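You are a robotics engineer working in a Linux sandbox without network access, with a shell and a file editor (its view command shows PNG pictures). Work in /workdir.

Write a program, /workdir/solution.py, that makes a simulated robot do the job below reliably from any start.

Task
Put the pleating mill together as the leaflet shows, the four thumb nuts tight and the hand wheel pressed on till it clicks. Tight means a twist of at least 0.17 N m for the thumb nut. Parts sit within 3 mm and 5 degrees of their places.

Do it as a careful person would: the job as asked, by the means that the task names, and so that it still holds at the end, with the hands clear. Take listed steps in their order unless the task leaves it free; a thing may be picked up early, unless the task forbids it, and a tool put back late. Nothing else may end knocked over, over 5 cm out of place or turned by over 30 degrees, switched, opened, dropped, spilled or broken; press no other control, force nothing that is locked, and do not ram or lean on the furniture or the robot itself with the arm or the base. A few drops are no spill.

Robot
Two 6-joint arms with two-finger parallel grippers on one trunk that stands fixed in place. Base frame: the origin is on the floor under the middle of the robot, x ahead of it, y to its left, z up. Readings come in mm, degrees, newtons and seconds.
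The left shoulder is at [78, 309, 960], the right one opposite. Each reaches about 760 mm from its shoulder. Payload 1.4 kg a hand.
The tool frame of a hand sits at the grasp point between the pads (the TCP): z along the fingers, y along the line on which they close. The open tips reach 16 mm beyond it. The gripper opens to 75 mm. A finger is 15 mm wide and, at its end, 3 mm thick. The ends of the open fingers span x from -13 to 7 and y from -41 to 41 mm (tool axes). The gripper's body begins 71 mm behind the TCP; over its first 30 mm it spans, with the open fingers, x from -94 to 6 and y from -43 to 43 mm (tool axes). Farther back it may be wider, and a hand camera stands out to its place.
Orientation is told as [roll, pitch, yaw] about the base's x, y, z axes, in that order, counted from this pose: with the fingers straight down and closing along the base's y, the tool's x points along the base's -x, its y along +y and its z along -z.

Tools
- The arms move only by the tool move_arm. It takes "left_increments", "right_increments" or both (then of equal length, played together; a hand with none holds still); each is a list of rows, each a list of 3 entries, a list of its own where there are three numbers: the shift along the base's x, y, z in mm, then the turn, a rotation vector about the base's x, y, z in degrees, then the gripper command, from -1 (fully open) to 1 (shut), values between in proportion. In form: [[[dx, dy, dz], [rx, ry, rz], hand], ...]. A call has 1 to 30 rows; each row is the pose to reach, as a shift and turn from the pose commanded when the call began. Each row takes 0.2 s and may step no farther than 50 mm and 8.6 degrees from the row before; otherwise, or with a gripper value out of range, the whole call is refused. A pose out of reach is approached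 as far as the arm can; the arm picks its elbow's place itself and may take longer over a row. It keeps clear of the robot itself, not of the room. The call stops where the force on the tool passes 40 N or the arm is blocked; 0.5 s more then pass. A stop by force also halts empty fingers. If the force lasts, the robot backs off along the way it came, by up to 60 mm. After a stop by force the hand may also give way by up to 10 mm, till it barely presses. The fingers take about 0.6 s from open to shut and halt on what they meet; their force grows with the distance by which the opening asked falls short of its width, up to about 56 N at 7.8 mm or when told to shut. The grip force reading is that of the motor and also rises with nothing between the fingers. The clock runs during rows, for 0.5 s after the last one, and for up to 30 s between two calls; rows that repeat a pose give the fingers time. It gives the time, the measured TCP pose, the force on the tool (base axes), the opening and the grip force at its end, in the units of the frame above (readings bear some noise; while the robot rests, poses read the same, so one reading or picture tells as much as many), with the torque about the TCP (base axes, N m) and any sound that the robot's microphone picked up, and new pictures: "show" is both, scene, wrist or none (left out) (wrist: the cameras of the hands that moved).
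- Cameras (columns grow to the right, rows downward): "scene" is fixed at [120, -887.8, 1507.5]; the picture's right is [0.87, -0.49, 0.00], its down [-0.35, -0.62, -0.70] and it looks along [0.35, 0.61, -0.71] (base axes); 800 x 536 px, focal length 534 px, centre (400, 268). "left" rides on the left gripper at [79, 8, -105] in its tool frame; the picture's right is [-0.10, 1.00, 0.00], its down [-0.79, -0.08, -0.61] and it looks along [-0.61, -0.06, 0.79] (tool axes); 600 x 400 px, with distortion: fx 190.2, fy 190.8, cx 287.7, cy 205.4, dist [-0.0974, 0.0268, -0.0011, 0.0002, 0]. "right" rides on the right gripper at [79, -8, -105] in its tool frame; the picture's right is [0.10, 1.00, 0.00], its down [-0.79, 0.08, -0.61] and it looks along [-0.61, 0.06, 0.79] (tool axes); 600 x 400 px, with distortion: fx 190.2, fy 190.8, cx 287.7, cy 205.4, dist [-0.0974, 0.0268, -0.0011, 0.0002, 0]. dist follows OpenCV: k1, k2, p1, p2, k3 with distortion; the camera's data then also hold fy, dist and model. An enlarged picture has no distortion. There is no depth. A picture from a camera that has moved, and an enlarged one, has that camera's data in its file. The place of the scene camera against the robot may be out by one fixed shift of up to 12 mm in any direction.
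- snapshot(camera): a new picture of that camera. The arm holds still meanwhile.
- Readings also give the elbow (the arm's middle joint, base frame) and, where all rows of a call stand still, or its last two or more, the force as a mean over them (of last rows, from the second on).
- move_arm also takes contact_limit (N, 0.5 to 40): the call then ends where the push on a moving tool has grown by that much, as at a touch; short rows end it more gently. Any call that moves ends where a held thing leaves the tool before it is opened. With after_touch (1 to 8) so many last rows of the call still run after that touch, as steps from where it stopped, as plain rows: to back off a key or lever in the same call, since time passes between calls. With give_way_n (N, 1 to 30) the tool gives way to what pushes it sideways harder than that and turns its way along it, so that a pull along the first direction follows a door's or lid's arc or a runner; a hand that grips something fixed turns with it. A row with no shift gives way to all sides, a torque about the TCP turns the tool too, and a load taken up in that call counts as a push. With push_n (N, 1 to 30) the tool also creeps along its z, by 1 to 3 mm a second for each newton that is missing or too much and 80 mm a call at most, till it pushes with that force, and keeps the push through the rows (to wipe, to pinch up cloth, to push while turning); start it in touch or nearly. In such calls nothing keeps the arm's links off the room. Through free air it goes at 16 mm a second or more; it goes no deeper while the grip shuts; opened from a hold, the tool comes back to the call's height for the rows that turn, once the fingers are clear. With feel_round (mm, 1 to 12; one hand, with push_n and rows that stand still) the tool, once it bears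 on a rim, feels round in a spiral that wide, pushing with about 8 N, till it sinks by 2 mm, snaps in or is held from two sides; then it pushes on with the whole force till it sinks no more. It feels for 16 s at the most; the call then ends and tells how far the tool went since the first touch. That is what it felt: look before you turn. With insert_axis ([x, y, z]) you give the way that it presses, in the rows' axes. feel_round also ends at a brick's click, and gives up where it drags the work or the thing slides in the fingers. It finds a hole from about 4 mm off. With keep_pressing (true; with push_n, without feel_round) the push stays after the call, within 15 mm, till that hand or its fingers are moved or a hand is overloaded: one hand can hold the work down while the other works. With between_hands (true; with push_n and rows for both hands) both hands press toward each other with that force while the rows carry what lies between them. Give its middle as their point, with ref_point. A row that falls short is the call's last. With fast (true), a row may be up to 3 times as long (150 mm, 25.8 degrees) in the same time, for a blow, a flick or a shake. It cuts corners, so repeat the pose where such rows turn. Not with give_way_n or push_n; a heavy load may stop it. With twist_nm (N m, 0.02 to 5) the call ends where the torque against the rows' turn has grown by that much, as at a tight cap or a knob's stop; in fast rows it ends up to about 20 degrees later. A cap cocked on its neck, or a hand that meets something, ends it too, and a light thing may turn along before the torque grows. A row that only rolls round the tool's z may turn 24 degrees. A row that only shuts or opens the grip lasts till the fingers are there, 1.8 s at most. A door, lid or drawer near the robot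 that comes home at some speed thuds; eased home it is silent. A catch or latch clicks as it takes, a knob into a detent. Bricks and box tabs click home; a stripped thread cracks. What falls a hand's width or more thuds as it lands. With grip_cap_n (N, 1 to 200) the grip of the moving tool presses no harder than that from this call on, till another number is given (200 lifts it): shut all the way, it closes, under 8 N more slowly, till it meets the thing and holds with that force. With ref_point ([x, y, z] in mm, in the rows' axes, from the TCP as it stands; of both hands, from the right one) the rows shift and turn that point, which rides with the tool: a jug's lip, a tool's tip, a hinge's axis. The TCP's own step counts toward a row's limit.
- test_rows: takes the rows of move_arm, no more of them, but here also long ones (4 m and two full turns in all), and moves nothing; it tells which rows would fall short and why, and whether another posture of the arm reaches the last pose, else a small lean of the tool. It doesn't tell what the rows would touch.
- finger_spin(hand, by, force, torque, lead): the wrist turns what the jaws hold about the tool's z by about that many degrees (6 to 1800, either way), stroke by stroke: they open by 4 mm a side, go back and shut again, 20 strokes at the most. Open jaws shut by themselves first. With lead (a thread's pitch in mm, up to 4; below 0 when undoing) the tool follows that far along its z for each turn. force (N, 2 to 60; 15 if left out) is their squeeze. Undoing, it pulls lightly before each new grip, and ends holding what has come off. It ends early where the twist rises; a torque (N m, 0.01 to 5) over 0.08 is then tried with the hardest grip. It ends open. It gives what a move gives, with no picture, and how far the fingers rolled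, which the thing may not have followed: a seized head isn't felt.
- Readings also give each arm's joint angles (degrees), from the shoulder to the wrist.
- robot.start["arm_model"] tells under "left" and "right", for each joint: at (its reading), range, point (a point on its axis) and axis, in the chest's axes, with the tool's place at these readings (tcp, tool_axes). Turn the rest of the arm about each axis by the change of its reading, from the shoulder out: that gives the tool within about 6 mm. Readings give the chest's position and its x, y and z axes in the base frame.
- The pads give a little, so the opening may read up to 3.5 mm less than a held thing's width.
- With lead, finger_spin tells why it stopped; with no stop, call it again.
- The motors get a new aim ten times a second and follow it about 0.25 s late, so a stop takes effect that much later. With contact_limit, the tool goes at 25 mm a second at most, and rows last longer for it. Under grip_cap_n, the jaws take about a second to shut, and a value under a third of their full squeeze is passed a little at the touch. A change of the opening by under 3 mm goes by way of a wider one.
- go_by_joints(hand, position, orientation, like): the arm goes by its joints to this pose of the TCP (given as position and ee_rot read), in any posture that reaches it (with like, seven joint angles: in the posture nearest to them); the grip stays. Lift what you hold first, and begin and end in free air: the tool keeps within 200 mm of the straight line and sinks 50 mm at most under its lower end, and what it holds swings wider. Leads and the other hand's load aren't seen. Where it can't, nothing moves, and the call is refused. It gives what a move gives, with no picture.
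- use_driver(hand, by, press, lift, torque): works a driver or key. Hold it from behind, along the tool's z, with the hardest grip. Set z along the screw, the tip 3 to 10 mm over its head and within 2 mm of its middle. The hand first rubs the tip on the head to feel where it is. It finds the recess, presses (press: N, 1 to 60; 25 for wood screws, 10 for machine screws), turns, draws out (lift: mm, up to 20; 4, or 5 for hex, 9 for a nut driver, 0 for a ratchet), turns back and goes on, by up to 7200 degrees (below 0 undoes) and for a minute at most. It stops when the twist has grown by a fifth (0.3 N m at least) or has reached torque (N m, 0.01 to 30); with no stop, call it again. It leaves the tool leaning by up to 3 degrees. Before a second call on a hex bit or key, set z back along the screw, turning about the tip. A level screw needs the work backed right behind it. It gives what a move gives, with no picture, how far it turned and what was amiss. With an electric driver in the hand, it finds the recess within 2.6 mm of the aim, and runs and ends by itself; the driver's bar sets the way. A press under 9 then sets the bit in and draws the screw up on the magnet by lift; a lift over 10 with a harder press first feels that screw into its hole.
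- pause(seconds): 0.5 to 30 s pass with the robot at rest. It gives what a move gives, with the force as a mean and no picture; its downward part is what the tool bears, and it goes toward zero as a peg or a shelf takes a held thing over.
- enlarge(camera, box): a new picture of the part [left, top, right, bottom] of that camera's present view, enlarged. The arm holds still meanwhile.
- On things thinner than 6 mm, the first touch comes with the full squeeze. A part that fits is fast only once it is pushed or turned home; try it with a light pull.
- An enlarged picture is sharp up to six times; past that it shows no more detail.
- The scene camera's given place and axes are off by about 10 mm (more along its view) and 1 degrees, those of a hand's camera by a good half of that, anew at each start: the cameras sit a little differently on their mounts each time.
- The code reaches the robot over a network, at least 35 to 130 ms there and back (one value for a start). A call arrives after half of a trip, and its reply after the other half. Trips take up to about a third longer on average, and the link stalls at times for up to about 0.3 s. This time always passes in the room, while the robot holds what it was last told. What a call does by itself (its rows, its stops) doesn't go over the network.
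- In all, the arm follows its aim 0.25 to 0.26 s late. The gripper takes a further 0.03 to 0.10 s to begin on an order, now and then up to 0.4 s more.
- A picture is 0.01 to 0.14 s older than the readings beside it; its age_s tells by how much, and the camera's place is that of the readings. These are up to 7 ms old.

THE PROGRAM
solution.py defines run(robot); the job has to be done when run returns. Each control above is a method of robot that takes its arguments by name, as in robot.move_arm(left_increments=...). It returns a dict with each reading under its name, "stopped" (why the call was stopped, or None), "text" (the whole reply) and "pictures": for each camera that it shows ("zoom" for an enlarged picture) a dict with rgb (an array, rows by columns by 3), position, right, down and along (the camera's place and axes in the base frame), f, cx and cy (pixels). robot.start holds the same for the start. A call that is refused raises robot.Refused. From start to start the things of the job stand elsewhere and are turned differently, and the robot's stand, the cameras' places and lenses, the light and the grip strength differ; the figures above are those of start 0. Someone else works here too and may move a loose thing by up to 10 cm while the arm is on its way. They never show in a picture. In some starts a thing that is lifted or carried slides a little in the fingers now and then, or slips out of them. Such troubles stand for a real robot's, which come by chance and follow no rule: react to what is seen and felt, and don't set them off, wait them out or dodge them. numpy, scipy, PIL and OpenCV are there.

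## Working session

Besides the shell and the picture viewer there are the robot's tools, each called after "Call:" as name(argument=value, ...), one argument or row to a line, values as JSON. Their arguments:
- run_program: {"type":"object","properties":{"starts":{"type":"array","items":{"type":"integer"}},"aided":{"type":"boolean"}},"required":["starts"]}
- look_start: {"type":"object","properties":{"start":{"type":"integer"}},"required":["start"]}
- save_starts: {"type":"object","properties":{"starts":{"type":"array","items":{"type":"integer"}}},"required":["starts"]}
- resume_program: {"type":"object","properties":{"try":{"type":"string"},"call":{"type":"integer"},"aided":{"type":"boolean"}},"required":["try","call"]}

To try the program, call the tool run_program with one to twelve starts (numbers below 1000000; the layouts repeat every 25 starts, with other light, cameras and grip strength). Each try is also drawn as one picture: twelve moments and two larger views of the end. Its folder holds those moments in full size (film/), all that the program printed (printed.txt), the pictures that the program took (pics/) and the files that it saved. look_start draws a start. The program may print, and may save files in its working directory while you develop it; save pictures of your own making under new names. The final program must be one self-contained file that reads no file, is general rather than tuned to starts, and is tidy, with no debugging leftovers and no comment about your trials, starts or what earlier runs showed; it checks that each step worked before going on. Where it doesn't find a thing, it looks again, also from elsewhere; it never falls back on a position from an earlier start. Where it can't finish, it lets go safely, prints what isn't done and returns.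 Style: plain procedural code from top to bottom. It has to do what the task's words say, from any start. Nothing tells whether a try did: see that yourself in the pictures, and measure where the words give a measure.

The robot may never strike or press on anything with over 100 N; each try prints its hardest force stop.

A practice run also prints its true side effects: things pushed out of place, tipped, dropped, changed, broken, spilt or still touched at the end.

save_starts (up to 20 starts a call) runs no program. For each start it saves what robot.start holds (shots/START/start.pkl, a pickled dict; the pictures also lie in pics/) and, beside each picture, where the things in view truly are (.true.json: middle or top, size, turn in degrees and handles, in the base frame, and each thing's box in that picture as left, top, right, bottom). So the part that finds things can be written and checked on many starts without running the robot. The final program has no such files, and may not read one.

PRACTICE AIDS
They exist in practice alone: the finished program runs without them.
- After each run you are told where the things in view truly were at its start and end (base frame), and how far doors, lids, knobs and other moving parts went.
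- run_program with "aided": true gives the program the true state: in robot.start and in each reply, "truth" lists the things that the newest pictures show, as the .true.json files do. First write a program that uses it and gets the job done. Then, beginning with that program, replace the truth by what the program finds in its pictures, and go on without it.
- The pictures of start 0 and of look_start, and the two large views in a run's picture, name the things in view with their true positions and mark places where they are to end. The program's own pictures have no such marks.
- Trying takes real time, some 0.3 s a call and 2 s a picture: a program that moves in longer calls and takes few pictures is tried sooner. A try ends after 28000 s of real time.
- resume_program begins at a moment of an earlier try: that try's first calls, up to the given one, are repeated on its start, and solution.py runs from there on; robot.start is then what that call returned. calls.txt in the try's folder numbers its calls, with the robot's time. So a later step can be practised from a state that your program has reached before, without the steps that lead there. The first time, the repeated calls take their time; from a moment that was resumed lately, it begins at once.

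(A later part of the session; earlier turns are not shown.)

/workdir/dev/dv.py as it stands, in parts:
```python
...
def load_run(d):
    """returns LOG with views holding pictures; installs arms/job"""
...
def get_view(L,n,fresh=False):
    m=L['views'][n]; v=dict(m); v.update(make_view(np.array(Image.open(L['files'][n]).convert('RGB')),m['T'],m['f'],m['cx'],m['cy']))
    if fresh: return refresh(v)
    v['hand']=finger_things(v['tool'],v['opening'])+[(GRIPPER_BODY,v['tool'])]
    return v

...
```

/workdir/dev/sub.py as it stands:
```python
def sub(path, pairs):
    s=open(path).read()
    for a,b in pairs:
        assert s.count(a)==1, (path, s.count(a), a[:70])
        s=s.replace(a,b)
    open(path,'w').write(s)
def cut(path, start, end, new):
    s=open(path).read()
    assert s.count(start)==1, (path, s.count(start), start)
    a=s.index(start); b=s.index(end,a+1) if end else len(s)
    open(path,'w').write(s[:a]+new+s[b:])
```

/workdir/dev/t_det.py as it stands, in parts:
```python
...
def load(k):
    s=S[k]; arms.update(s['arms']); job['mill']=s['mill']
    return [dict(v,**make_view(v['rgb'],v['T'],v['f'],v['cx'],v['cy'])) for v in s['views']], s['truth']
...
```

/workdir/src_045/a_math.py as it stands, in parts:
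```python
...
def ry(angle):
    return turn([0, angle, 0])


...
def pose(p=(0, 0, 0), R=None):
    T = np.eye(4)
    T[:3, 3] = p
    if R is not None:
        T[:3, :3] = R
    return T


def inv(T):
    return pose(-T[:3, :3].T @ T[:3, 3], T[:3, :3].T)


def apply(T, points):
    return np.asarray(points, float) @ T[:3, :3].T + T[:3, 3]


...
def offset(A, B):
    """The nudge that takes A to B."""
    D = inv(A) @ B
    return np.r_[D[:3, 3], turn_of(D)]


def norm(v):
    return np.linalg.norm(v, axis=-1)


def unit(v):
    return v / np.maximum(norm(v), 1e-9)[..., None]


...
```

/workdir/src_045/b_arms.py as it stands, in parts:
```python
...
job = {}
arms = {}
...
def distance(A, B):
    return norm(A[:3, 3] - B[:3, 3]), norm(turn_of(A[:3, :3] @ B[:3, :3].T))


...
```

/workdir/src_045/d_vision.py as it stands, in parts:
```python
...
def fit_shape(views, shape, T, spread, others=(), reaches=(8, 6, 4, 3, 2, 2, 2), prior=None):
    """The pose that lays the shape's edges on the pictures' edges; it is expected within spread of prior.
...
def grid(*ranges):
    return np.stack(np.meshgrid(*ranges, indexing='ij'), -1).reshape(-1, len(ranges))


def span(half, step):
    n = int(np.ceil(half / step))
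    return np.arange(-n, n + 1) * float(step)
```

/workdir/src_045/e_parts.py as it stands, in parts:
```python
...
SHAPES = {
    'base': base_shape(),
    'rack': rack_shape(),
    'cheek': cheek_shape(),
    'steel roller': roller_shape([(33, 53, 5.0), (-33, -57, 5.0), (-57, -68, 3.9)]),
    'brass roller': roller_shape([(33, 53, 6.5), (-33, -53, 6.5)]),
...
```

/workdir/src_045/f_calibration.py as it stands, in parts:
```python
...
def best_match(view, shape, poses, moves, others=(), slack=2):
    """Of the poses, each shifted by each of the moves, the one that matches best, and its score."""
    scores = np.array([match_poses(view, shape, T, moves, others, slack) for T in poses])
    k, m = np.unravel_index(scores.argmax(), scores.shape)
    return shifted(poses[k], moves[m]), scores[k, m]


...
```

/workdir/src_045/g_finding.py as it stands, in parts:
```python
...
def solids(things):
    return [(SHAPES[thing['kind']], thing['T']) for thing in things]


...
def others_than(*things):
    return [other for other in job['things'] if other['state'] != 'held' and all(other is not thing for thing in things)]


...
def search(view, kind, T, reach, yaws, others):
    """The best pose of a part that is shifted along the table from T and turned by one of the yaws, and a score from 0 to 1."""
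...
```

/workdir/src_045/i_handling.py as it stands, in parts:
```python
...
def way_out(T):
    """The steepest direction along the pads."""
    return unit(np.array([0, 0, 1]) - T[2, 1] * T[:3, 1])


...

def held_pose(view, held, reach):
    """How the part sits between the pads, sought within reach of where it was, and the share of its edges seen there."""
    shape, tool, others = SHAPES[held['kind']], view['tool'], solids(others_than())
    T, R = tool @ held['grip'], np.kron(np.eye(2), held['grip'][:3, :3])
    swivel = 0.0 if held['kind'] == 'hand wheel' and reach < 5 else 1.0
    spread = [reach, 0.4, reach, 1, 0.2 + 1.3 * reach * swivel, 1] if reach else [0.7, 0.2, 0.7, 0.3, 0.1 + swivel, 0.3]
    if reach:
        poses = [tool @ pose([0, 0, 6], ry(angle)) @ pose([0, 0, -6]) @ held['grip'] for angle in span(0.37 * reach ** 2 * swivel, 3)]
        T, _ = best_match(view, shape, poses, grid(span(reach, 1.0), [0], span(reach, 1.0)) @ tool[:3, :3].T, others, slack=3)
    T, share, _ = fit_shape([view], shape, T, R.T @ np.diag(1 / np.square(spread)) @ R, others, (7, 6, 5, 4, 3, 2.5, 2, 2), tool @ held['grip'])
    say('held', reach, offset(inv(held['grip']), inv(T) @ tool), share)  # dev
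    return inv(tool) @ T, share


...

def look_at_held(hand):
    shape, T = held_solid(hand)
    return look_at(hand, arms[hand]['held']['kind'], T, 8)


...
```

```bash
cd /workdir; python - <<'EOF'
exec(open('dev/sub.py').read())
cut('src/i_handling.py','def held_pose(','def look_at_held(','''def held_pose(view, held, reach, fall=0):
    """How the part sits between the pads, sought within reach of where it was and that much farther down, and the share of its edges seen there."""
    shape, tool, others = SHAPES[held['kind']], view['tool'], solids(others_than())
    T, R = tool @ held['grip'], np.kron(np.eye(2), held['grip'][:3, :3])
    swivel = 0.0 if held['kind'] == 'hand wheel' and reach < 5 else 1.0
    spread = [reach, 0.4, reach, 1, 0.2 + 1.3 * reach * swivel, 1] if reach else [0.7, 0.2, 0.7, 0.3, 0.1 + swivel, 0.3]
    if reach:
        poses = [tool @ pose([0, 0, 6], ry(angle)) @ pose([0, 0, -6]) @ held['grip'] for angle in span(0.37 * reach ** 2 * swivel, 3)]
        moves = grid(span(reach, 1.0), np.arange(-reach - fall, reach + 1)) @ [np.cross(tool[:3, 1], way_out(tool)), way_out(tool)]
        T, _ = best_match(view, shape, poses, moves, others, slack=3)
    prior = T if fall else tool @ held['grip']
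    T, share, _ = fit_shape([view], shape, T, R.T @ np.diag(1 / np.square(spread)) @ R, others, (7, 6, 5, 4, 3, 2.5, 2, 2), prior)
    say('held', reach, fall, offset(inv(held['grip']), inv(T) @ tool), share)  # dev
    return inv(tool) @ T, share


def fit_held(hand, view):
    """Brings the held part's place in the hand up to date, and tells whether it was seen.

    It is sought farther off if it fits worse than before; the more it would have swivelled, the better it has to fit there."""
    held = arms[hand]['held']
    grip, share = held_pose(view, held, 0 if held['share'] else 4)
    for reach, usual in ((4, 0.8), (10, 0.7)):
        if share < max(usual * held['share'], 0.3):
            other, better = held_pose(view, held, reach)
            if better > share + max(0.06, 0.012 * distance(other, held['grip'])[1]):
                grip, share = other, better
    if share > 0.2:
        held.update(grip=grip, share=max(share, 0.9 * held['share']))
    return share > 0.2


''')
EOF
cat dev/sub.py; cat > dev/t_held2.py <<'EOF'
exec(open('/workdir/dev/dv.py').read())
def say(*a): pass
import os
for d in sys.argv[1:]:
    L=load_run(d); out=[]
    for n,m in enumerate(L['views']):
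        held=m['held']
        if held is None or 'grip' not in held: continue
        fits=[f for f in m['fits'] if f[0]==held['kind']]
        if not fits: continue
        v=get_view(L,n); job['things']=v['things']
        g0,s0=held_pose(v,held,0 if held['share'] else 4)
        g,s=held_pose(v,held,4,26)
        out.append((d,n+1,held['kind'],held['share'],s0,offset(inv(held['grip']),inv(g0)),s,offset(inv(held['grip']),inv(g)),max(f[2] for f in fits)))
    pickle.dump(out,open('/tmp/held_%s.pkl'%os.path.basename(d),'wb'))
EOF
export OMP_NUM_THREADS=1 OPENBLAS_NUM_THREADS=1; time (python dev/t_held2.py runs/045_* & python dev/t_held2.py runs/042_* runs/038_start1[2-5]; wait)
```

```text
def sub(path, pairs):
    s=open(path).read()
    for a,b in pairs:
        assert s.count(a)==1, (path, s.count(a), a[:70])
        s=s.replace(a,b)
    open(path,'w').write(s)
def cut(path, start, end, new):
    s=open(path).read()
    assert s.count(start)==1, (path, s.count(start), start)
    a=s.index(start); b=s.index(end,a+1) if end else len(s)
    open(path,'w').write(s[:a]+new+s[b:])
real	4m18.046s
user	8m15.425s
sys	0m2.969s
```

```bash
cd /workdir; python - <<'EOF'
import pickle,glob,numpy as np
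np.set_printoptions(precision=1,suppress=True,linewidth=200)
R=[r for f in sorted(glob.glob('/tmp/held_*.pkl')) for r in pickle.load(open(f,'rb'))]
print(len(R))
for d,n,kind,prev,s0,o0,s,o,best in R:
    if np.linalg.norm((o-o0)[:3])>3 and s>s0+0.02: print(d[5:],n,kind,'prev %.2f near %.2f'%(prev,s0),o0[[0,2,4]],'fall %.2f'%s,o[[0,2,4]],'run %.2f'%best)
EOF
```

```text
2114
038_start12 68 steel roller prev 0.48 near 0.36 [-0.1  0.1 -0.2] fall 0.44 [-2.   2.6 -1.1] run 0.41
038_start12 79 brass roller prev 0.46 near 0.42 [-0.1  0.3  0.1] fall 0.49 [-2.7  1.8 -3.4] run 0.42
038_start12 153 pressure bar prev 0.72 near 0.57 [ 0. -0.  0.] fall 0.62 [-1.9  2.8 -1.1] run 0.57
038_start13 84 steel roller prev 0.56 near 0.46 [ 0.1 -0.2  0.1] fall 0.52 [ 1.5 -4.2 -3. ] run 0.46
038_start14 245 spring prev 0.52 near 0.41 [-0.   0.1 -0. ] fall 0.47 [-1.4  3.3 -3.5] run 0.42
038_start15 205 spring prev 0.61 near 0.64 [-0.1  0.1 -0. ] fall 0.67 [-1.9  2.9  0.7] run 0.64
038_start15 211 spring prev 0.00 near 0.51 [ 1.1 -2.6  3. ] fall 0.53 [ 3.6 -6.3  1.3] run 0.49
042_start300 78 steel roller prev 0.59 near 0.47 [-0.2 -0.1  0.6] fall 0.57 [ 2.  -4.  -0.5] run 0.55
042_start300 186 spring prev 0.52 near 0.43 [ 0.1  0.1 -0. ] fall 0.58 [ 2.7 -2.8 -2.9] run 0.43
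042_start300 188 spring prev 0.47 near 0.41 [0.  0.  0.1] fall 0.58 [ 2.6 -2.9 -2.9] run 0.41
042_start300 192 spring prev 0.53 near 0.42 [ 0.3  0.  -0.2] fall 0.57 [ 2.6 -2.6 -3.3] run 0.56
042_start300 206 spring prev 0.00 near 0.57 [ 0.  -0.8 -0.1] fall 0.61 [ 2.4 -3.8  0.7] run 0.57
042_start300 309 thumb nut prev 0.59 near 0.52 [ 0.1  0.1 -0.4] fall 0.58 [-2.5  3.3 -1.1] run 0.52
042_start304 70 steel roller prev 0.50 near 0.50 [-0.2  0.2 -0.2] fall 0.52 [-1.4  3.   0.8] run 0.50
042_start304 85 brass roller prev 0.51 near 0.53 [ 0.   0.  -0.3] fall 0.55 [ 1.4 -3.4  1. ] run 0.53
042_start304 125 tray prev 0.34 near 0.20 [-0.2  0.1  0.7] fall 0.42 [-2.3 -4.  -3.8] run 0.42
042_start304 219 spring prev 0.52 near 0.42 [-0.  -0.1 -0.1] fall 0.48 [-2.9  3.6  3.4] run 0.42
042_start307 67 steel roller prev 0.46 near 0.47 [-0.1 -0.  -0.2] fall 0.53 [-1.7  2.7 -0.1] run 0.47
042_start307 346 thumb nut prev 0.39 near 0.23 [-0.2 -0.2  0.3] fall 0.40 [ 3.1 -3.  -4.1] run 0.46
042_start310 231 top plate prev 0.84 near 0.17 [-0.8  0.6  2. ] fall 0.77 [-1.2 -3.1 -0.1] run 0.77
042_start310 330 hand wheel prev 0.53 near 0.49 [0.1 0.  0. ] fall 0.56 [ 1.3 -2.9 -0. ] run 0.49
042_start316 69 steel roller prev 0.40 near 0.49 [ 0.1 -0.1  0.1] fall 0.51 [-2.1  3.  -0.1] run 0.49
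042_start316 71 steel roller prev 0.49 near 0.49 [-0.1  0.  -0.3] fall 0.52 [-2.   2.7 -0.5] run 0.49
042_start316 186 spring prev 0.51 near 0.33 [-0.2 -0.3 -0.1] fall 0.56 [ 3.2 -3.3 -3.5] run 0.53
042_start316 280 thumb nut prev 0.35 near 0.03 [-0. -0.  0.] fall 0.36 [ 0.4 -3.2 -2.8] run 0.36
042_start318 66 steel roller prev 0.45 near 0.49 [-0.1  0.1  0.1] fall 0.52 [-1.7  3.6  1.3] run 0.49
042_start318 331 hand wheel prev 0.52 near 0.38 [0.1 0.2 0. ] fall 0.52 [-3.1  3.2  0. ] run 0.52
045_start20 76 steel roller prev 0.57 near 0.51 [-0.1  0.  -0.1] fall 0.64 [ 1.6 -3.7 -1.2] run 0.51
045_start20 238 top plate prev 0.78 near 0.39 [ 0.4 -0.6 -0.2] fall 0.74 [ 1.2 -6.1  0. ] run 0.74
045_start21 71 steel roller prev 0.49 near 0.38 [-0.1 -0.1 -0.3] fall 0.44 [-1.8  2.4 -1. ] run 0.44
045_start22 221 spring prev 0.53 near 0.55 [ 0.  -0.1 -0.1] fall 0.58 [ 1.9 -2.5  0.1] run 0.55
045_start22 272 spring prev 0.42 near 0.40 [-0.  0.  0.] fall 0.53 [-1.9  2.4 -3.5] run 0.40
045_start24 72 cheek prev 0.59 near 0.61 [ 0.1 -0.1 -0. ] fall 0.68 [ 2.9 -4.1  0.4] run 0.61
045_start24 78 cheek prev 0.61 near 0.61 [ 0.1 -0.1  0. ] fall 0.69 [ 2.9 -4.1  0.4] run 0.61
045_start24 80 cheek prev 0.61 near 0.61 [ 0.1 -0.1  0. ] fall 0.68 [ 2.9 -4.1  0.4] run 0.61
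045_start309 54 cheek prev 0.55 near 0.46 [-0.1 -0.   0.1] fall 0.51 [ 1.4 -3.3 -2. ] run 0.46
045_start309 73 steel roller prev 0.48 near 0.38 [-0.  -0.1 -0.2] fall 0.53 [ 2.4 -3.5  0.1] run 0.54
045_start309 80 brass roller prev 0.48 near 0.41 [ 0.1  0.1 -0. ] fall 0.47 [-3.3  2.7 -3.1] run 0.41
045_start325 87 steel roller prev 0.58 near 0.50 [-0.  0.  0.] fall 0.53 [ 1.7 -2.7  0.6] run 0.50
045_start325 238 spring prev 0.63 near 0.26 [ 0.2  0.1 -0.2] fall 0.56 [ 0.8 -7.2  4.1] run 0.47
045_start325 240 spring prev 0.56 near 0.51 [-0.   0.  -0.2] fall 0.64 [ 3.1 -3.1 -3.6] run 0.51
045_start325 242 spring prev 0.51 near 0.49 [0. 0. 0.] fall 0.61 [ 3.1 -3.2 -3.3] run 0.49
045_start325 246 spring prev 0.55 near 0.48 [0.  0.  0.2] fall 0.60 [ 3.1 -3.1 -3.2] run 0.48
045_start325 250 spring prev 0.49 near 0.29 [ 0.  -0.  -0.1] fall 0.65 [ 1.7 -2.8  1.5] run 0.66
045_start327 67 steel roller prev 0.43 near 0.45 [-0.1  0.1 -0. ] fall 0.52 [-2.1  3.4  0.4] run 0.45
045_start327 142 tray prev 0.38 near 0.39 [-0.  -0.   0.1] fall 0.43 [ 3.1 -1.7 -5.3] run 0.39
045_start328 73 steel roller prev 0.59 near 0.52 [ 0.   0.  -0.1] fall 0.54 [ 1.8 -2.7  0.7] run 0.52
045_start330 63 cheek prev 0.00 near 0.35 [-1.3 -3.9  4.4] fall 0.67 [ -2.6 -23.1  -0.1] run 0.37
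045_start330 64 cheek prev 0.37 near 0.26 [ 0.7 -0.2 -0.4] fall 0.63 [  1.6 -21.1  -4.5] run 0.38
045_start330 66 cheek prev 0.38 near 0.35 [ 0.  -0.1  0. ] fall 0.59 [ -3.4 -18.4   0.3] run 0.35
045_start330 68 cheek prev 0.35 near 0.26 [ 0.  -0.2 -0.1] fall 0.50 [ -3.5 -20.6   4.8] run 0.39
045_start330 70 cheek prev 0.39 near 0.23 [-0.1  0.1  0.1] fall 0.37 [ -6.2 -24.8   3.5] run 0.33
045_start330 72 cheek prev 0.35 near 0.06 [-0.   0.1  0.1] fall 0.15 [ 4.9 -0.7  4.6] run 0.17
```

```bash
cd /workdir; awk '$1>=236 && $1<=400' runs/045_start24/say.txt | grep -v ' down \| mill ' | cut -c1-150 | head -60
```

```text
 236 c133 v62 recheck cheek [-1.01 -2.77  0.11  0.18  0.03 -0.09] 0.87 [1.   1.   0.87]
 245 c137 v62 at grasp [-2.    0.81  0.03 -0.33 -0.38 -0.26] [0.5, 0.0, 0.9]
 246 c138 v62 shut 17.90 55.50
 248 c139 v62 lifted [-1.85 -0.95 20.96]
 248 c140 v63 held 4 [-1.85  0.67  3.41  0.68 -0.86  0.16] 0.53
 252 c143 v65 held 0 [ 0.02  0.06 -0.05 -0.   -0.01 -0.05] 0.59
 254 c146 v67 held 0 [ 0.1   0.07 -0.13 -0.01 -0.09 -0.1 ] 0.62
 254 c146 v67 line up [ 0.91 -0.54  1.51  0.22  0.05 -0.4 ] 1.19
 259 c148 v67 lower 93.00 [  8.34   2.05 101.07   0.34  -1.74  -0.06] [1.4, 0.1, 0.3]
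 264 c150 v67 rocked 0 [ 13.77   1.66 101.34   0.24  -2.92   0.08]
 266 c153 v69 held 0 [-0.01  0.01 -0.01 -0.02  0.01 -0.04] 0.60
 266 c153 v69 line up [-3.54  0.78 -2.67  0.21  0.99  0.02] 3.62
 277 c158 v69 lower 93.00 [  8.91   1.73 101.36   0.31  -1.79   0.17] [0.4, 0.7, 0.5]
 283 c160 v69 rocked 0 [ 14.3    1.86 101.27  -0.03  -3.37   0.1 ]
 285 c163 v71 held 0 [ 0.04  0.   -0.07 -0.    0.04 -0.02] 0.59
 285 c163 v71 line up [-3.36  0.11 -4.5   0.27  0.8   0.11] 3.36
 292 c166 v71 lower 93.00 [  6.92   2.88 103.24   0.35  -1.89   0.26] [1.3, -0.5, 4.4]
 297 c168 v71 rocked 0 [ 12.     2.76 101.01   0.54  -3.48   0.27]
 299 c171 v73 held 0 [ 0.09  0.02 -0.1   0.02 -0.02 -0.  ] 0.61
 299 c171 v73 line up [-2.62  0.68 -2.59 -0.06  0.63  0.07] 2.72
 308 c175 v73 lower 93.00 [  8.47   2.23 101.82   0.39  -1.66  -0.03] [0.0, 0.1, 0.7]
 313 c177 v73 rocked 0 [ 14.05   2.11 101.68   0.37  -3.16  -0.14]
 318 c181 v75 held 0 [-0.08  0.01  0.08  0.02  0.02  0.02] 0.60
 318 c181 v75 line up [-2.49 -0.55 -2.45 -0.13  0.49 -0.15] 2.57
 324 c184 v75 lower 93.00 [  7.83   1.42 102.66   0.35  -1.8    0.35] [0.6, 1.1, 3.6]
 329 c186 v75 rocked 0 [ 13.53   0.83 101.3    0.28  -3.59   0.37]
 334 c190 v77 held 0 [-0.02  0.    0.01 -0.02  0.01 -0.  ] 0.61
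 334 c190 v77 line up [-0.94  0.11 -1.38  0.04  0.21 -0.02] 0.94
 338 c192 v77 lower 93.00 [  8.69   0.76 101.13   0.52  -1.59   0.07] [-1.7, 0.1, 2.8]
 343 c194 v77 rocked 0 [ 13.67   0.73 101.39   0.39  -3.08   0.22]
 346 c197 v79 held 0 [ 0.05  0.01 -0.06  0.03  0.01  0.04] 0.61
 346 c197 v79 line up [-0.96  0.89 -2.55  0.38  0.51  0.03] 1.32
 354 c201 v79 lower 93.00 [  5.93   1.27 103.64   0.16  -1.76   0.21] [0.1, 1.0, 0.4]
 359 c203 v79 rocked 0 [ 11.79   2.18 101.63   0.35  -3.06   0.12]
 362 c206 v81 held 0 [ 0.08 -0.04 -0.13 -0.02  0.01  0.01] 0.61
 362 c206 v81 line up [-2.25  0.59 -2.4  -0.02  0.53  0.05] 2.33
 370 c210 v81 lower 93.00 [  7.03   2.69 103.48   0.43  -1.57   0.04] [-1.5, 0.1, 2.7]
 376 c212 v81 rocked 0 [ 12.93   2.15 101.8    0.38  -3.34   0.37]
 380 c216 v83 held 0 [ 0.05 -0.   -0.07 -0.02  0.02 -0.01] 0.66
 380 c216 v83 line up [-1.5  -1.71 -1.8  -0.05  0.48 -0.27] 2.38
 384 c218 v83 lower 93.00 [  8.01  -0.2  103.02   0.47  -1.72  -0.  ] [-1.9, -0.8, 2.7]
 390 c220 v83 rocked 0 [ 12.79  -0.15 101.08   0.53  -3.21   0.06]
 390 c220 v83 ASIDE
 391 c222 v84 held 0 [-0.02 -0.1   0.02 -0.01  0.13  0.11] 0.61
 397 c224 v85 held 0 [-0.06 -0.06 -0.01  0.   -0.03  0.08] 0.55
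 400 c226 v85 put [-1.39 -0.56 -0.42  0.05 -0.3   0.07]
```

```bash
cd /workdir; grep -h ' held ' runs/04[25]_*/say.txt runs/038*/say.txt | grep -v '!!\|STOP' | wc -l; python - <<'EOF'
import re,glob,numpy as np,collections
np.set_printoptions(precision=1,suppress=True,linewidth=200)
# count of threading attempts per placed part
D=collections.defaultdict(list)
for f in sorted(glob.glob('/workdir/runs/04[25]_*/say.txt')+glob.glob('/workdir/runs/038_*/say.txt')):
    kind=None;n=0
    for l in open(f):
        m=re.search(r'MARK (.*)',l)
        if m:
            if kind: D[kind].append((n,f.split('/')[-2],t))
            kind=m.group(1);n=0;t=l.split()[0]
        if 'line up' in l: n+=1
    if kind: D[kind].append((n,f.split('/')[-2],t))
for k,v in D.items(): print(k,len(v),collections.Counter(x[0] for x in v).most_common(),[x for x in v if x[0]>4])
EOF
```

```text
2639
cheek 56 [(1, 51), (2, 2), (0, 1), (10, 1), (3, 1)] [(10, '045_start24', '224')]
steel roller 26 [(1, 26)] []
brass roller 26 [(1, 21), (2, 2), (5, 1), (3, 1), (11, 1)] [(5, '042_start310', '244'), (11, '045_start301', '324')]
feed block 26 [(1, 26)] []
side guide 52 [(1, 52)] []
tray 26 [(1, 24), (2, 2)] []
pressure bar 51 [(1, 48), (0, 2), (2, 1)] []
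spring 96 [(1, 82), (2, 4), (4, 4), (3, 3), (10, 1), (6, 1), (5, 1)] [(10, '038_start14', '760'), (6, '042_start300', '681'), (5, '045_start22', '935')]
top plate 24 [(1, 19), (2, 5)] []
thumb nut 96 [(1, 81), (2, 8), (3, 3), (4, 2), (0, 1), (11, 1)] [(11, '042_start307', '1436')]
hand wheel 20 [(1, 12), (7, 5), (2, 2), (3, 1)] [(7, '038_start13', '1815'), (7, '038_start15', '1673'), (7, '038_start19', '1738'), (7, '042_start316', '1647'), (7, '042_start318', '1609')]
```

```bash
cd /workdir; cat > dev/t_held3.py <<'EOF'
exec(open('/workdir/dev/dv.py').read())
def say(*a): pass
import os
def fit_from(v,held,T,spread,prior,reaches=(7,6,5,4,3,2.5,2,2)):
    R=np.kron(np.eye(2),held['grip'][:3,:3])
    T,s,_=fit_shape([v],SHAPES[held['kind']],T,R.T@np.diag(1/np.square(spread))@R,solids(others_than()),reaches,prior)
    return inv(v['tool'])@T,s
for d in sys.argv[1:]:
    L=load_run(d); out=[]
    for n,m in enumerate(L['views']):
        held=m['held']
        if held is None or 'grip' not in held or held['share']: continue
        if not [f for f in m['fits'] if f[0]==held['kind']]: continue
        v=get_view(L,n); job['things']=v['things']; T0=v['tool']@held['grip']
        sw=0.0 if held['kind']=='hand wheel' else 1.0
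        res=[fit_from(v,held,T0,[4,.4,4,1,.2+5.2*sw,1],T0,(14,11,9,7,6,5,4,3,2.5,2,2)),fit_from(v,held,T0,[1,.4,1,.7,.2+2*sw,.7],T0,(14,11,9,7,6,5,4,3,2.5,2,2)),held_pose(v,held,4)]
        c=SHAPES[held['kind']]['corners'].mean(0); p=apply(held['grip'],c); ray=unit((p-(inv(v['tool'])@v['T'])[:3,3])*[1,0,1]); ac=np.cross([0,1,0],ray)
        out.append((d,n+1,held['kind'],[(s,(apply(g,c)-p)@ray,(apply(g,c)-p)@ac,offset(inv(held['grip']),inv(g))[4]) for g,s in res]))
    pickle.dump(out,open('/tmp/first_%s.pkl'%os.path.basename(d),'wb'))
EOF
export OMP_NUM_THREADS=1 OPENBLAS_NUM_THREADS=1; time (python dev/t_held3.py runs/045_* & python dev/t_held3.py runs/042_* runs/038_start1[2-5]; wait)
python - <<'EOF'
import pickle,glob,numpy as np
np.set_printoptions(precision=2,suppress=True,linewidth=200)
R=[r for f in sorted(glob.glob('/tmp/first_*.pkl')) for r in pickle.load(open(f,'rb'))]
for kind in sorted({r[2] for r in R}):
    A=np.array([r[3] for r in R if r[2]==kind])
    print('%-13s'%kind,len(A),'share',A[:,:,0].mean(0),'ray mean',A[:,:,1].mean(0),'sd',A[:,:,1].std(0),'across sd',A[:,:,2].std(0),'ang sd',A[:,:,3].std(0))
for r in R:
    if r[0].endswith('start24') and r[2]=='cheek': print(r[1],np.array(r[3]).ravel())
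import collections
D=collections.defaultdict(list)
for r in R: D[r[0]].append(r[3][2][1:3])
for d,v in D.items(): print(d[5:],np.median(v,0),np.std(v,0))
EOF
```

```text
brass roller  22 share [0.51 0.48 0.5 ] ray mean [0.42 0.05 0.47] sd [1.18 0.32 1.4 ] across sd [1.04 0.77 0.88] ang sd [0.65 0.92 1.4 ]
cheek         67 share [0.55 0.54 0.55] ray mean [-0.18 -0.01 -0.15] sd [1.53 0.49 1.52] across sd [0.54 0.54 0.75] ang sd [0.9  0.81 1.23]
feed block    33 share [0.78 0.78 0.78] ray mean [0.06 0.06 0.02] sd [0.73 0.67 0.77] across sd [0.48 0.48 0.66] ang sd [0.3  0.29 1.15]
hand wheel    25 share [0.54 0.51 0.54] ray mean [-0.52 -0.23 -0.43] sd [1.69 1.   1.75] across sd [0.48 0.5  0.68] ang sd [0.01 0.01 0.01]
pressure bar  59 share [0.73 0.7  0.74] ray mean [0.25 0.02 0.58] sd [1.51 0.34 1.75] across sd [0.59 0.58 0.79] ang sd [0.81 0.64 0.59]
side guide    52 share [0.66 0.64 0.67] ray mean [-0.2  -0.1  -0.33] sd [1.23 0.37 1.19] across sd [0.4  0.37 0.39] ang sd [0.87 0.79 0.67]
spring        100 share [0.55 0.49 0.58] ray mean [1.54 0.01 1.73] sd [2.48 0.26 1.99] across sd [0.43 0.43 0.56] ang sd [1.92 1.12 1.41]
steel roller  24 share [0.48 0.46 0.49] ray mean [1.18 0.12 1.36] sd [1.99 0.37 1.89] across sd [0.64 0.48 0.6 ] ang sd [0.69 0.56 0.89]
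thumb nut     98 share [0.42 0.36 0.42] ray mean [1.5  0.21 1.19] sd [2.53 0.42 2.15] across sd [0.53 0.51 0.57] ang sd [1.83 1.21 1.65]
top plate     20 share [0.77 0.77 0.77] ray mean [0.18 0.17 0.18] sd [0.59 0.54 0.59] across sd [0.65 0.64 0.65] ang sd [0.29 0.29 0.29]
tray          32 share [0.46 0.45 0.45] ray mean [-0.07 -0.02  0.13] sd [0.78 0.58 1.04] across sd [0.67 0.64 0.69] ang sd [0.89 0.85 0.84]
48 [ 0.5  -0.28  0.07  0.15  0.5  -0.22  0.07  0.15  0.5  -0.28  0.07  0.15]
52 [ 0.57 -1.06 -0.23 -0.02  0.54 -0.11 -0.51 -0.21  0.57 -1.07 -0.23 -0.02]
63 [ 0.54 -3.77  0.65 -0.83  0.49 -0.04 -0.18 -0.59  0.39 -0.52  3.37 -6.23]
88 [ 0.55 -0.08 -0.07 -0.08  0.55 -0.07 -0.07 -0.08  0.56 -0.07 -0.02  0.35]
038_start12 [ 1.39 -0.15] [1.97 0.5 ]
038_start13 [ 0.11 -0.11] [2.   0.85]
038_start14 [ 0.2  -0.21] [1.52 0.51]
038_start15 [ 0.39 -0.21] [2.14 0.62]
042_start300 [-0.19 -0.07] [1.51 0.54]
042_start302 [0.11 0.01] [1.44 0.61]
042_start304 [ 0.39 -0.06] [2.31 0.65]
042_start305 [-0.25 -0.39] [0.15 0.02]
042_start307 [0.54 0.09] [1.84 0.53]
042_start310 [ 0.26 -0.09] [1.9  0.57]
042_start316 [ 0.88 -0.44] [1.86 0.58]
042_start318 [ 0.59 -0.06] [2.14 0.72]
045_start20 [ 0.02 -0.09] [2.18 1.  ]
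045_start21 [ 1.02 -0.07] [1.29 0.67]
045_start22 [-0.26  0.2 ] [2.31 0.91]
045_start23 [1.17 0.09] [1.44 0.84]
045_start24 [0.29 0.01] [1.25 0.86]
045_start301 [0.37 0.12] [1.61 0.65]
045_start309 [ 0.84 -0.21] [1.72 0.74]
045_start313 [-0.   -0.04] [1.05 0.83]
045_start325 [ 0.24 -0.07] [1.52 0.51]
045_start327 [-0.   -0.17] [1.43 0.91]
045_start328 [ 0.32 -0.31] [2.16 0.55]
045_start330 [0.23 0.45] [2.8  0.75]
real	1m11.978s
user	2m13.140s
sys	0m1.217s
```

```bash
cd /workdir; cat > dev/t_held4.py <<'EOF'
exec(open('/workdir/dev/dv.py').read())
import re,collections
D=collections.defaultdict(list)
for d in sorted(glob.glob('runs/04[25]_*')+glob.glob('runs/038_*')):
    L=pickle.load(open(d+'/log.pkl','rb'))
    for l in open(d+'/say.txt'):
        m=re.search(r'v(\d+) (IN (.*?)|ON|WHEEL) \[(.*?)\]',l)
        if not m: continue
        v=L['views'][int(m.group(1))-1]; held=v['held']; miss=np.array(m.group(4).split(),float)
        kind=held['kind']
        if kind=='thumb nut' and miss[2]>2.5: continue
        if kind=='hand wheel' and miss[1]<-8: continue
        c=SHAPES[kind]['corners'].mean(0); p=apply(held['planned'],c); dev=apply(held['grip'],c)-p
        ray=unit((p-(inv(v['tool'])@v['T'])[:3,3])*[1,0,1]); along=dev@ray
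        R=v['mill'][:3,:3].T@v['tool'][:3,:3]; r=R@ray
        h=unit(r*[1,1,0]) if kind!='hand wheel' else np.array([0,0,-1.])
        D[kind].append((along*(r@h),miss[:3]@h,norm(dev-along*ray),r@h))
for k,v in D.items():
    A=np.array(v); A=A[A[:,2]<1.6]
    print('%-13s'%k,len(A),'h-share %.2f dev mean %.2f sd %.2f | miss mean %.2f sd %.2f rms %.2f | without: mean %.2f sd %.2f rms %.2f slope %.2f'%(A[:,3].mean(),A[:,0].mean(),A[:,0].std(),A[:,1].mean(),A[:,1].std(),np.sqrt(np.mean(A[:,1]**2)),(A[:,1]-A[:,0]).mean(),(A[:,1]-A[:,0]).std(),np.sqrt(np.mean((A[:,1]-A[:,0])**2)),np.polyfit(A[:,0],A[:,1],1)[0]))
EOF
python dev/t_held4.py
```

```text
cheek         53 h-share 0.79 dev mean 0.03 sd 0.79 | miss mean 0.64 sd 0.67 rms 0.92 | without: mean 0.61 sd 0.73 rms 0.95 slope 0.43
steel roller  25 h-share 0.75 dev mean 1.01 sd 1.58 | miss mean -0.02 sd 1.05 rms 1.05 | without: mean -1.02 sd 2.16 rms 2.39 slope -0.21
brass roller  16 h-share 0.82 dev mean -0.09 sd 1.35 | miss mean -1.70 sd 0.80 rms 1.88 | without: mean -1.61 sd 1.16 rms 1.99 slope 0.30
feed block    23 h-share 0.94 dev mean 0.19 sd 0.71 | miss mean 0.65 sd 0.66 rms 0.93 | without: mean 0.46 sd 0.73 rms 0.86 slope 0.41
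side guide    51 h-share 0.91 dev mean -0.56 sd 1.06 | miss mean 1.19 sd 0.49 rms 1.29 | without: mean 1.75 sd 1.20 rms 2.12 slope -0.03
pressure bar  49 h-share 0.81 dev mean 0.24 sd 0.85 | miss mean 1.12 sd 0.62 rms 1.28 | without: mean 0.88 sd 0.94 rms 1.29 slope 0.16
spring        107 h-share 0.71 dev mean 1.47 sd 1.72 | miss mean 0.14 sd 3.69 rms 3.69 | without: mean -1.33 sd 4.02 rms 4.23 slope 0.07
top plate     19 h-share 0.67 dev mean 0.08 sd 0.45 | miss mean 0.02 sd 0.65 rms 0.65 | without: mean -0.06 sd 0.77 rms 0.77 slope 0.07
thumb nut     107 h-share 0.81 dev mean 0.89 sd 1.83 | miss mean -0.15 sd 0.86 rms 0.87 | without: mean -1.04 sd 1.90 rms 2.17 slope 0.07
hand wheel    20 h-share 0.19 dev mean -0.08 sd 0.34 | miss mean -0.79 sd 0.85 rms 1.16 | without: mean -0.71 sd 0.56 rms 0.90 slope 2.31
```

```bash
cd /workdir; python - <<'EOF'
import re,glob,numpy as np,collections
n=0
for f in sorted(glob.glob('/workdir/runs/04[25]_*/say.txt')+glob.glob('/workdir/runs/038_*/say.txt')):
    seq=[];kind=None
    for l in list(open(f))+['x']:
        m=re.search(r'MARK (.*)',l)
        if m: kind=m.group(1)
        if '   down ' in l: seq.append((float(l.split()[-1]),l.split()[0]))
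        elif seq:
            n+=1
            v=[s[0] for s in seq]
            if max(v)>6.5 or (len(v)>1 and max(v[1:])>4.5): print(f.split('/')[-2],seq[0][1],kind,v,'|',' '.join(l.split()[3:6]))
            seq=[]
print(n)
EOF
awk '$1>=324 && $1<=480' runs/045_start301/say.txt | grep -v ' down \| mill ' | cut -c1-130 | head -50
```

```text
038_start14 882 spring [6.52] | held 0 [-0.01
038_start15 438 side guide [8.41, 0.16] | held 0 [-0.09
038_start18 826 spring [6.77] | held 0 [-0.05
042_start300 1352 thumb nut [2.82, 4.64, 1.1] | at grasp [
042_start300 1508 thumb nut [29.3, 27.91, 26.41, 58.5, 44.51, 35.52] | !! move_arm stopped
045_start22 670 tray [7.52, 3.45, 3.73, 3.24, 0.76] | recheck tray [
045_start22 1000 spring [7.78] | held 0 [
045_start24 1116 spring [6.6, 2.2, 2.09, 1.5] | again [-0.98 0.38
045_start330 272 cheek [11.7, 11.47, 10.48] | held 0 [
045_start330 280 cheek [10.68, 10.38, 9.15] | held 0 [
045_start330 287 cheek [11.01, 10.07, 7.14] | held 0 [-0.08
045_start330 299 cheek [55.53] | lower 93.00 [15.94
2439
 324 c187 v76 SITS steel roller [ 0.33 -0.14  0.11  0.14  0.   -0.05] 0.57 101
 324 c187 v76 MARK brass roller
 324 c187 v76 PLAN brass roller right True 9.03 25.40 [ 0.   -5.47 10.04] [(array([ 665.7 , -323.64,  752.97]), 31, 29), (array([ 
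 337 c191 v77 recheck brass roller [ 0.12  0.97  0.76 -0.    0.   -0.04] 0.57 [0.57 0.91 1.  ]
 340 c193 v78 drift 4.50
 342 c195 v79 recheck brass roller [-0.94  1.2   0.78 -0.03  0.   -0.12] 0.48 [0.48 0.93 1.  ]
 344 c196 v79 at grasp [ 0.66  0.45  1.19 -0.12 -0.15  0.09] [-4.3, 0.5, 0.9]
 345 c197 v79 shut 24.50 60.30
 347 c198 v79 lifted [-0.13 -0.59 28.28]
 347 c199 v80 held 4 [-2.1   0.13 -0.17  0.27 -0.71  0.74] 0.49
 356 c203 v82 held 0 [-0.3  -0.12  0.17 -0.06 -0.22 -0.15] 0.43
 359 c206 v84 held 0 [-0.18 -0.01  0.13 -0.02 -0.17 -0.05] 0.43
 359 c206 v84 line up [-0.75  1.7   1.11 -0.38  0.07  0.04] 1.86
 363 c208 v84 lower 7.00 [-0.09  0.37 17.14  0.06  0.07  0.31] [0.7, -0.8, 2.5]
 368 c210 v84 rocked 0 [-0.33  0.77 16.75  0.85 -0.21 -0.06]
 371 c213 v86 held 0 [ 0.02 -0.04  0.05 -0.05  0.03 -0.14] 0.43
 371 c213 v86 line up [-1.12  0.21 -1.2  -0.1   0.3  -0.27] 1.31
 386 c220 v86 lower 7.00 [-0.12  1.16 16.69  0.53  0.22  0.16] [-0.2, -0.8, 2.6]
 392 c222 v86 rocked 0 [-0.46  1.62 16.7   1.21 -0.07 -0.3 ]
 394 c225 v88 held 0 [-0.06  0.14 -0.04  0.06  0.17  0.16] 0.45
 394 c225 v88 line up [ 0.66  0.11 -1.19 -0.04  0.26  0.13] 0.76
 396 c226 v88 lower 7.00 [ 0.04 -0.23 16.34  0.47  0.35  0.03] [1.4, -0.3, 6.1]
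 402 c228 v88 rocked 0 [-0.22  0.92 16.07  1.19  0.07  0.17]
 404 c231 v90 held 0 [-0.18  0.07  0.15  0.03  0.5   0.08] 0.47
 404 c231 v90 line up [-0.57  0.22 -1.45  0.47  0.22 -0.22] 0.75
 406 c232 v90 lower 7.00 [-0.27  1.02 15.55  0.88  0.22 -0.35] [-3.6, -1.7, 6.1]
 412 c234 v90 rocked 0 [-0.26  1.73 15.32  1.69  0.12 -0.34]
 414 c237 v92 held 0 [ 0.07 -0.    0.41  0.03  0.1   0.09] 0.53
 414 c237 v92 line up [-0.08  2.5  -1.76 -0.07 -0.06  0.36] 2.56
 429 c244 v92 lower 7.00 [ 0.13 -3.66  7.73 -0.97  0.14  0.08] [-4.8, 0.0, -2.3]
 430 c245 v92 lower -1.50 [ 0.63 -3.57  5.13 -0.97  0.14  0.08] [-0.5, 1.4, 0.8]
 430 c247 v94 held 0 [ 0.12 -0.02  0.42 -0.02  0.71 -0.06] 0.56
 430 c247 v94 IN brass roller [ 0.57 -4.1   4.68 -0.59  0.12  0.1 ] True 0.00
 434 c250 v95 drift 3.13
 436 c253 v97 held 0 [-0.03  0.08  0.06 -0.02 -0.09 -0.05] 0.56
 436 c253 v97 line up [ 1.31 -3.17 -3.38 -0.86  0.39  0.05] 3.42
 449 c259 v97 lower 7.00 [ 0.47  0.44 16.07  0.52  0.08 -0.24] [-0.2, 0.2, 1.5]
 454 c261 v97 rocked 0 [ 0.11  1.71 15.81  1.02 -0.11 -0.24]
 459 c265 v99 held 0 [-0.03  0.03  0.07 -0.01  0.01 -0.04] 0.51
 459 c265 v99 line up [ 1.17 -0.07  0.06 -0.09  0.02  0.27] 1.34
 471 c270 v99 lower 7.00 [ 0.49  1.1  16.49  0.8  -0.09 -0.13] [0.9, 0.1, 1.7]
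 476 c272 v99 rocked 0 [ 0.81  1.87 16.25  1.53 -0.27  0.16]
 478 c275 v101 held 0 [-0.03 -0.    0.04 -0.02  0.08 -0.05] 0.55
 478 c275 v101 line up [ 0.5   0.65 -1.01 -0.14 -0.29 -0.19] 0.91
```

```bash
cd /workdir; awk '$1>=1470 && $1<=1560' runs/042_start300/say.txt | grep -v ' mill ' | cut -c1-170 | head -40; awk '$1>=420 && $1<=445' runs/045_start21/say.txt | cut -c1-230; grep -h 'IN brass' runs/04[25]_*/say.txt runs/038*/say.txt | cut -c1-100
```

```text
1474 c985 v316 turned 1.22 158.87 [-0.07, 0.33, 0.04] 55.70 23.00
1478 c987 v316 ready [ 0.57  0.4   0.32  0.08  0.45 -0.05]
1485 c990 v316 turned 0.66 159.83 [0.06, 0.07, -0.01] 55.10 21.80
1490 c995 v318 SITS thumb nut [-0.12  0.06  0.17 -0.35  0.03 -0.  ] 0.39 99
1490 c995 v318 ready [-2.63 -2.68 -1.86  0.36  0.36  0.  ]
1498 c998 v318 turned 0.17 158.93 [-0.07, 0.43, 0.1] 56.00 22.50
1502 c1000 v318 ready [ 9.33 34.07 -2.49 -4.82  2.11  8.6 ]
1508 c1003 v318   down [-27.4  -10.39  -9.53] 29.30
1510 c1004 v318   down [-26.2   -9.63  -9.68] 27.91
1512 c1005 v318   down [25.83 -5.47  1.29] 26.41
1514 c1006 v318   down [52.54 25.73 33.68] 58.50
1516 c1007 v318   down [39.9  19.73 26.61] 44.51
1519 c1008 v318   down [31.86 15.7  23.51] 35.52
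1523 c1012 v318 !! move_arm stopped in row 21 (right hand): the torque grew by the amount asked; the commanded pose is now the measured one None
1531 c1012 v318 STOPPED stopped in row 21 (right hand): the torque grew by the amount asked; the commanded pose is now the measured one
1531 c1012 v318 turned -0.39 143.91 [0.2, -0.14, 0.1] 54.20 21.20
1537 c1017 v320 SITS thumb nut [ 0.15  0.02  0.09 -0.3  -0.07 -0.  ] 0.53 100
1537 c1017 v320 ready [-0.9  -0.62 -1.09  0.01  0.57  0.38]
1539 c1020 v320 !! move_arm stopped in row 6 (right hand): the torque grew by the amount asked; the commanded pose is now the measured one None
1541 c1020 v320 STOPPED stopped in row 6 (right hand): the torque grew by the amount asked; the commanded pose is now the measured one
1541 c1020 v320 turned 0.09 9.61 [-0.07, 0.06, 0.0] 50.20 21.60
1542 c1021 v320 opened [0.81 0.21 1.78]
1545 c1025 v322 SITS thumb nut [-0.04  0.01 -0.01 -0.18 -0.07 -0.  ] 0.32 97
1545 c1025 v322 MARK thumb nut
1545 c1025 v322 PLAN thumb nut right False 24.42 23.20 [ 9.61  0.   17.35] [(array([ 664.06, -101.52,  737.33]), 52, 16), (array([407.91, -89.21, 737.35]), 52, 42)] [33.2
1557 c1029 v323 recheck thumb nut [ 0.89  0.59 -0.01 -0.01 -0.01 -0.  ] 0.46 [0.46 1.   1.  ]
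1560 c1030 v323   down [-1.41  0.27 -1.96] 1.43
1560 c1031 v324 recheck thumb nut [-1.35 -0.41 -0.42  0.05  0.15 -0.  ] 0.34 [0.35 1.   1.  ]
 420 c236 v96   down [-1.31 -1.02 -0.88] 1.57
 423 c237 v96   down [0.64 0.36 0.98] 0.96
 425 c238 v96   down [-0.45  0.28  0.71] 0.63
 427 c239 v96 lower 37.00 [-0.41  0.41 42.06  0.02 -0.14  0.01] [-2.6, 1.2, 1.3]
 428 c240 v96 lower 17.75 [-0.29  0.03 17.52  0.16  0.06  0.06] [-1.1, 1.1, 0.7]
 430 c241 v96 lower -1.50 [-0.45 -0.2   0.54  0.16  0.07 -0.04] [-2.2, 0.3, 1.9]
 430 c243 v98 held 0 [ 0.47 -0.08 -0.5  -0.04  0.26 -0.03] 0.60
 430 c243 v98 mill [-0.65 -0.79 -0.17  0.08  0.7   0.13] 0.47 [-0.04 -0.05  0.21] 0.45 281
 430 c243 v98 IN feed block [ 1.    0.73  0.34  0.08 -0.89 -0.22] True 0.00
 432 c244 v98 opened [-0.2  -0.2   1.72]
 435 c248 v100 mill [ 0.43  0.12  0.4   0.04 -0.41 -0.27] 0.48 [-0.01 -0.05 -0.03] 0.46 340
 435 c248 v100 SITS feed block [ 0.11  0.35  0.74  0.1   0.01 -0.16] 0.51 131
 435 c248 v100 MARK side guide
 435 c248 v100 PLAN side guide right True 7.59 12.00 [-19.51   0.    21.63] [(array([355.46,   2.02, 739.52]), 28, 112), (array([ 443.21, -107.34,  788.63]), 28, 122)] [32. 20.]
 435 c249 v100 !! move_arm stopped in row 11 (left hand): the force on the tool passed its limit at 43 N (the readings are from after the stop); the commanded pose is now the measured one None
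 440 c249 v100 STOPPED stopped in row 11 (left hand): the force on the tool passed its limit at 43 N (the readings are from after the stop); the commanded pose is now the measured one
 443 c250 v100 STOPPED out of reach
 443 c250 v100 PLAN side guide left True 8.19 12.00 [20.48  0.   21.07] [(array([449.54,  93.4 , 738.42]), 32, 109), (array([ 442.25, -107.33,  788.07]), 32, 31)] [32. 20.]
 306 c210 v90 IN brass roller [ 0.43 -2.03  3.12 -0.52  0.24 -0.18] True 0.00
 279 c188 v85 IN brass roller [ 0.43 -1.06  2.51 -0.57  0.13  0.17] True 0.00
 280 c192 v86 IN brass roller [ 0.67 -2.27  4.55 -0.38  0.05  0.06] True 0.00
 286 c196 v85 IN brass roller [ 2.13 -1.23 10.92 -0.28 -0.44  0.09] True 0.00
 337 c229 v99 IN brass roller [ 0.07 -2.77  6.56  0.47 -0.35 -0.2 ] True 0.00
 273 c188 v85 IN brass roller [ 0.67 -0.2   5.14 -0.75  0.17  0.01] True 0.00
 288 c195 v82 IN brass roller [ 0.47 -0.82  2.56 -0.1   0.07  0.08] True 2.50
 369 c221 v88 IN brass roller [ 0.09 -2.4   3.76 -0.69 -0.11  0.13] True 0.00
 370 c210 v87 IN brass roller [ 0.79 -2.67  4.84 -0.06 -0.15 -0.3 ] True 0.00
 470 c282 v119 IN brass roller [ 0.46 -3.11  3.45 -0.94 -0.23  0.05] True 0.00
 349 c219 v92 IN brass roller [ 0.8  -1.04  2.86  0.39 -0.27 -0.33] True 0.00
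 547 c324 v120 IN brass roller [ 1.   -2.08  5.62  0.01 -0.2  -0.03] True 0.00
 430 c247 v94 IN brass roller [ 0.57 -4.1   4.68 -0.59  0.12  0.1 ] True 0.00
 515 c299 v109 IN brass roller [ 0.61 -2.77  5.13 -0.33  0.12 -0.06] True 0.00
 344 c204 v85 IN brass roller [ 0.2  -0.83  1.92 -0.17  0.03  0.08] True 0.00
 414 c242 v94 IN brass roller [ 0.64 -2.94  4.57 -0.16  0.23 -0.19] True 0.00
 436 c253 v99 IN brass roller [ 0.58 -1.19  2.32 -0.36 -0.01 -0.03] True 0.00
 378 c203 v83 IN brass roller [ 0.7  -1.08  1.89  0.21  0.21 -0.25] True 0.00
 345 c209 v85 IN brass roller [ 0.81 -2.4   5.16 -0.11  0.17 -0.32] True 0.00
 306 c198 v84 IN brass roller [ 0.55 -0.6   1.34 -0.11 -0.1  -0.01] True 0.00
 392 c233 v96 IN brass roller [ 0.05 -2.6   3.24  0.13  0.28 -0.17] True 0.00
 335 c209 v91 IN brass roller [ 0.68 -2.14  0.56 -0.51 -0.16 -0.06] True 2.50
 309 c202 v92 IN brass roller [ 0.67 -1.85 -0.83 -0.41  0.15 -0.18] True 5.00
 312 c199 v87 IN brass roller [ 0.6  -0.46  3.89  0.34  0.43 -0.35] True 0.00
 336 c207 v88 IN brass roller [ 1.07 -2.55  3.15 -0.62 -0.04  0.06] True 0.00
 277 c185 v81 IN brass roller [ 0.21 -2.18  2.05 -0.54  0.11 -0.36] True 2.50
 438 c272 v117 IN brass roller [ 0.77 -3.06  4.77 -0.46  0.36 -0.03] True 0.00
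```

```bash
cd /workdir; sed -n '/^def .*roller/,/^$/p' src/e_parts.py; grep -h 'PLAN brass' runs/04[25]_*/say.txt runs/038*/say.txt | cut -c1-100 | head -30
```

```text
def roller_shape(journals):
    shape = new_shape()
    add_rod(shape, [0, -31.6, 0], 63.2, 12.8, axis=1, ends=())
    for y in (-33, 33):
        add_circle(shape, [0, y, 0], 10.5, axis=1)
    for start, end, radius in journals:
        add_rod(shape, [0, start, 0], end - start, radius, axis=1, ends=(1,), gap=2)
    return shape

 277 c189 v81 PLAN brass roller right True 6.93 25.40 [  0.   -20.23   8.34] [(array([ 547.71, -387.
 241 c165 v76 PLAN brass roller right True 6.95 25.40 [ 0.   15.33 10.65] [(array([ 609.46, -362.4 ,
 244 c168 v77 PLAN brass roller right True 7.99 25.40 [0.   6.51 9.62] [(array([ 616.18, -216.98,  7
 234 c163 v74 PLAN brass roller right True 6.34 25.40 [ 0.    5.47 10.04] [(array([ 604.5 , -304.9 ,
 244 c172 v82 PLAN brass roller right True 6.08 25.40 [ 0.   -5.47 10.04] [(array([ 505.97, -241.02,
 242 c167 v76 PLAN brass roller right True 8.90 25.40 [  0.   -19.12  10.96] [(array([ 618.32, -221.
 245 c168 v73 PLAN brass roller right True 8.12 25.40 [ 0.   -5.47  7.54] [(array([ 586.33, -252.42,
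 319 c193 v79 PLAN brass roller right True 9.21 25.40 [ 0.   20.23 10.84] [(array([ 609.98, -216.33,
 328 c186 v78 PLAN brass roller right True 6.46 25.40 [ 0.    5.47 10.04] [(array([ 605.35, -367.43,
 432 c257 v110 PLAN brass roller right True 6.07 25.40 [ 0.   -5.47 10.04] [(array([ 557.8 , -261.39
 305 c194 v83 PLAN brass roller right True 7.70 25.40 [ 0.    5.47 10.04] [(array([ 643.62, -335.69,
 483 c284 v107 PLAN brass roller right True 8.22 25.40 [ 0.   10.41 10.38] [(array([ 634.54, -399.34
 324 c187 v76 PLAN brass roller right True 9.03 25.40 [ 0.   -5.47 10.04] [(array([ 665.7 , -323.64,
 306 c181 v76 PLAN brass roller right True 6.25 25.40 [ 0.   -5.47 10.04] [(array([ 578.28, -291.95,
 370 c217 v85 PLAN brass roller right True 6.63 25.40 [0.   6.51 9.62] [(array([ 608.32, -350.97,  7
 394 c226 v90 PLAN brass roller right True 6.95 25.40 [ 0.   20.23  8.34] [(array([ 547.75, -387.36,
 325 c175 v74 PLAN brass roller right True 6.97 25.40 [  0.   -20.23  10.84] [(array([ 608.82, -357.
 310 c186 v76 PLAN brass roller right True 6.25 25.40 [ 0.    5.47 10.04] [(array([ 589.69, -282.42,
 271 c174 v75 PLAN brass roller right True 6.25 25.40 [ 0.    5.47 10.04] [(array([ 583.7 , -312.45,
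 350 c209 v87 PLAN brass roller right True 6.64 25.40 [0.   6.51 9.62] [(array([ 607.68, -351.1 ,  7
 304 c186 v81 PLAN brass roller right True 8.02 25.40 [ 0.   -5.47 10.04] [(array([ 606.74, -166.55,
 265 c173 v81 PLAN brass roller right True 7.35 25.40 [ 0.   -0.51  7.12] [(array([ 554.37, -196.27,
 270 c172 v78 PLAN brass roller right True 8.72 25.40 [  0.   -13.12  10.96] [(array([ 617.34, -216.
 288 c180 v79 PLAN brass roller right True 8.02 25.40 [ 0.   -5.47 10.04] [(array([ 642.91, -259.44,
 245 c163 v72 PLAN brass roller right True 8.07 25.40 [ 0.   -5.47  7.54] [(array([ 586.27, -252.32,
 388 c245 v108 PLAN brass roller right True 6.07 25.40 [ 0.   -5.47 10.04] [(array([ 538.11, -377.44
```

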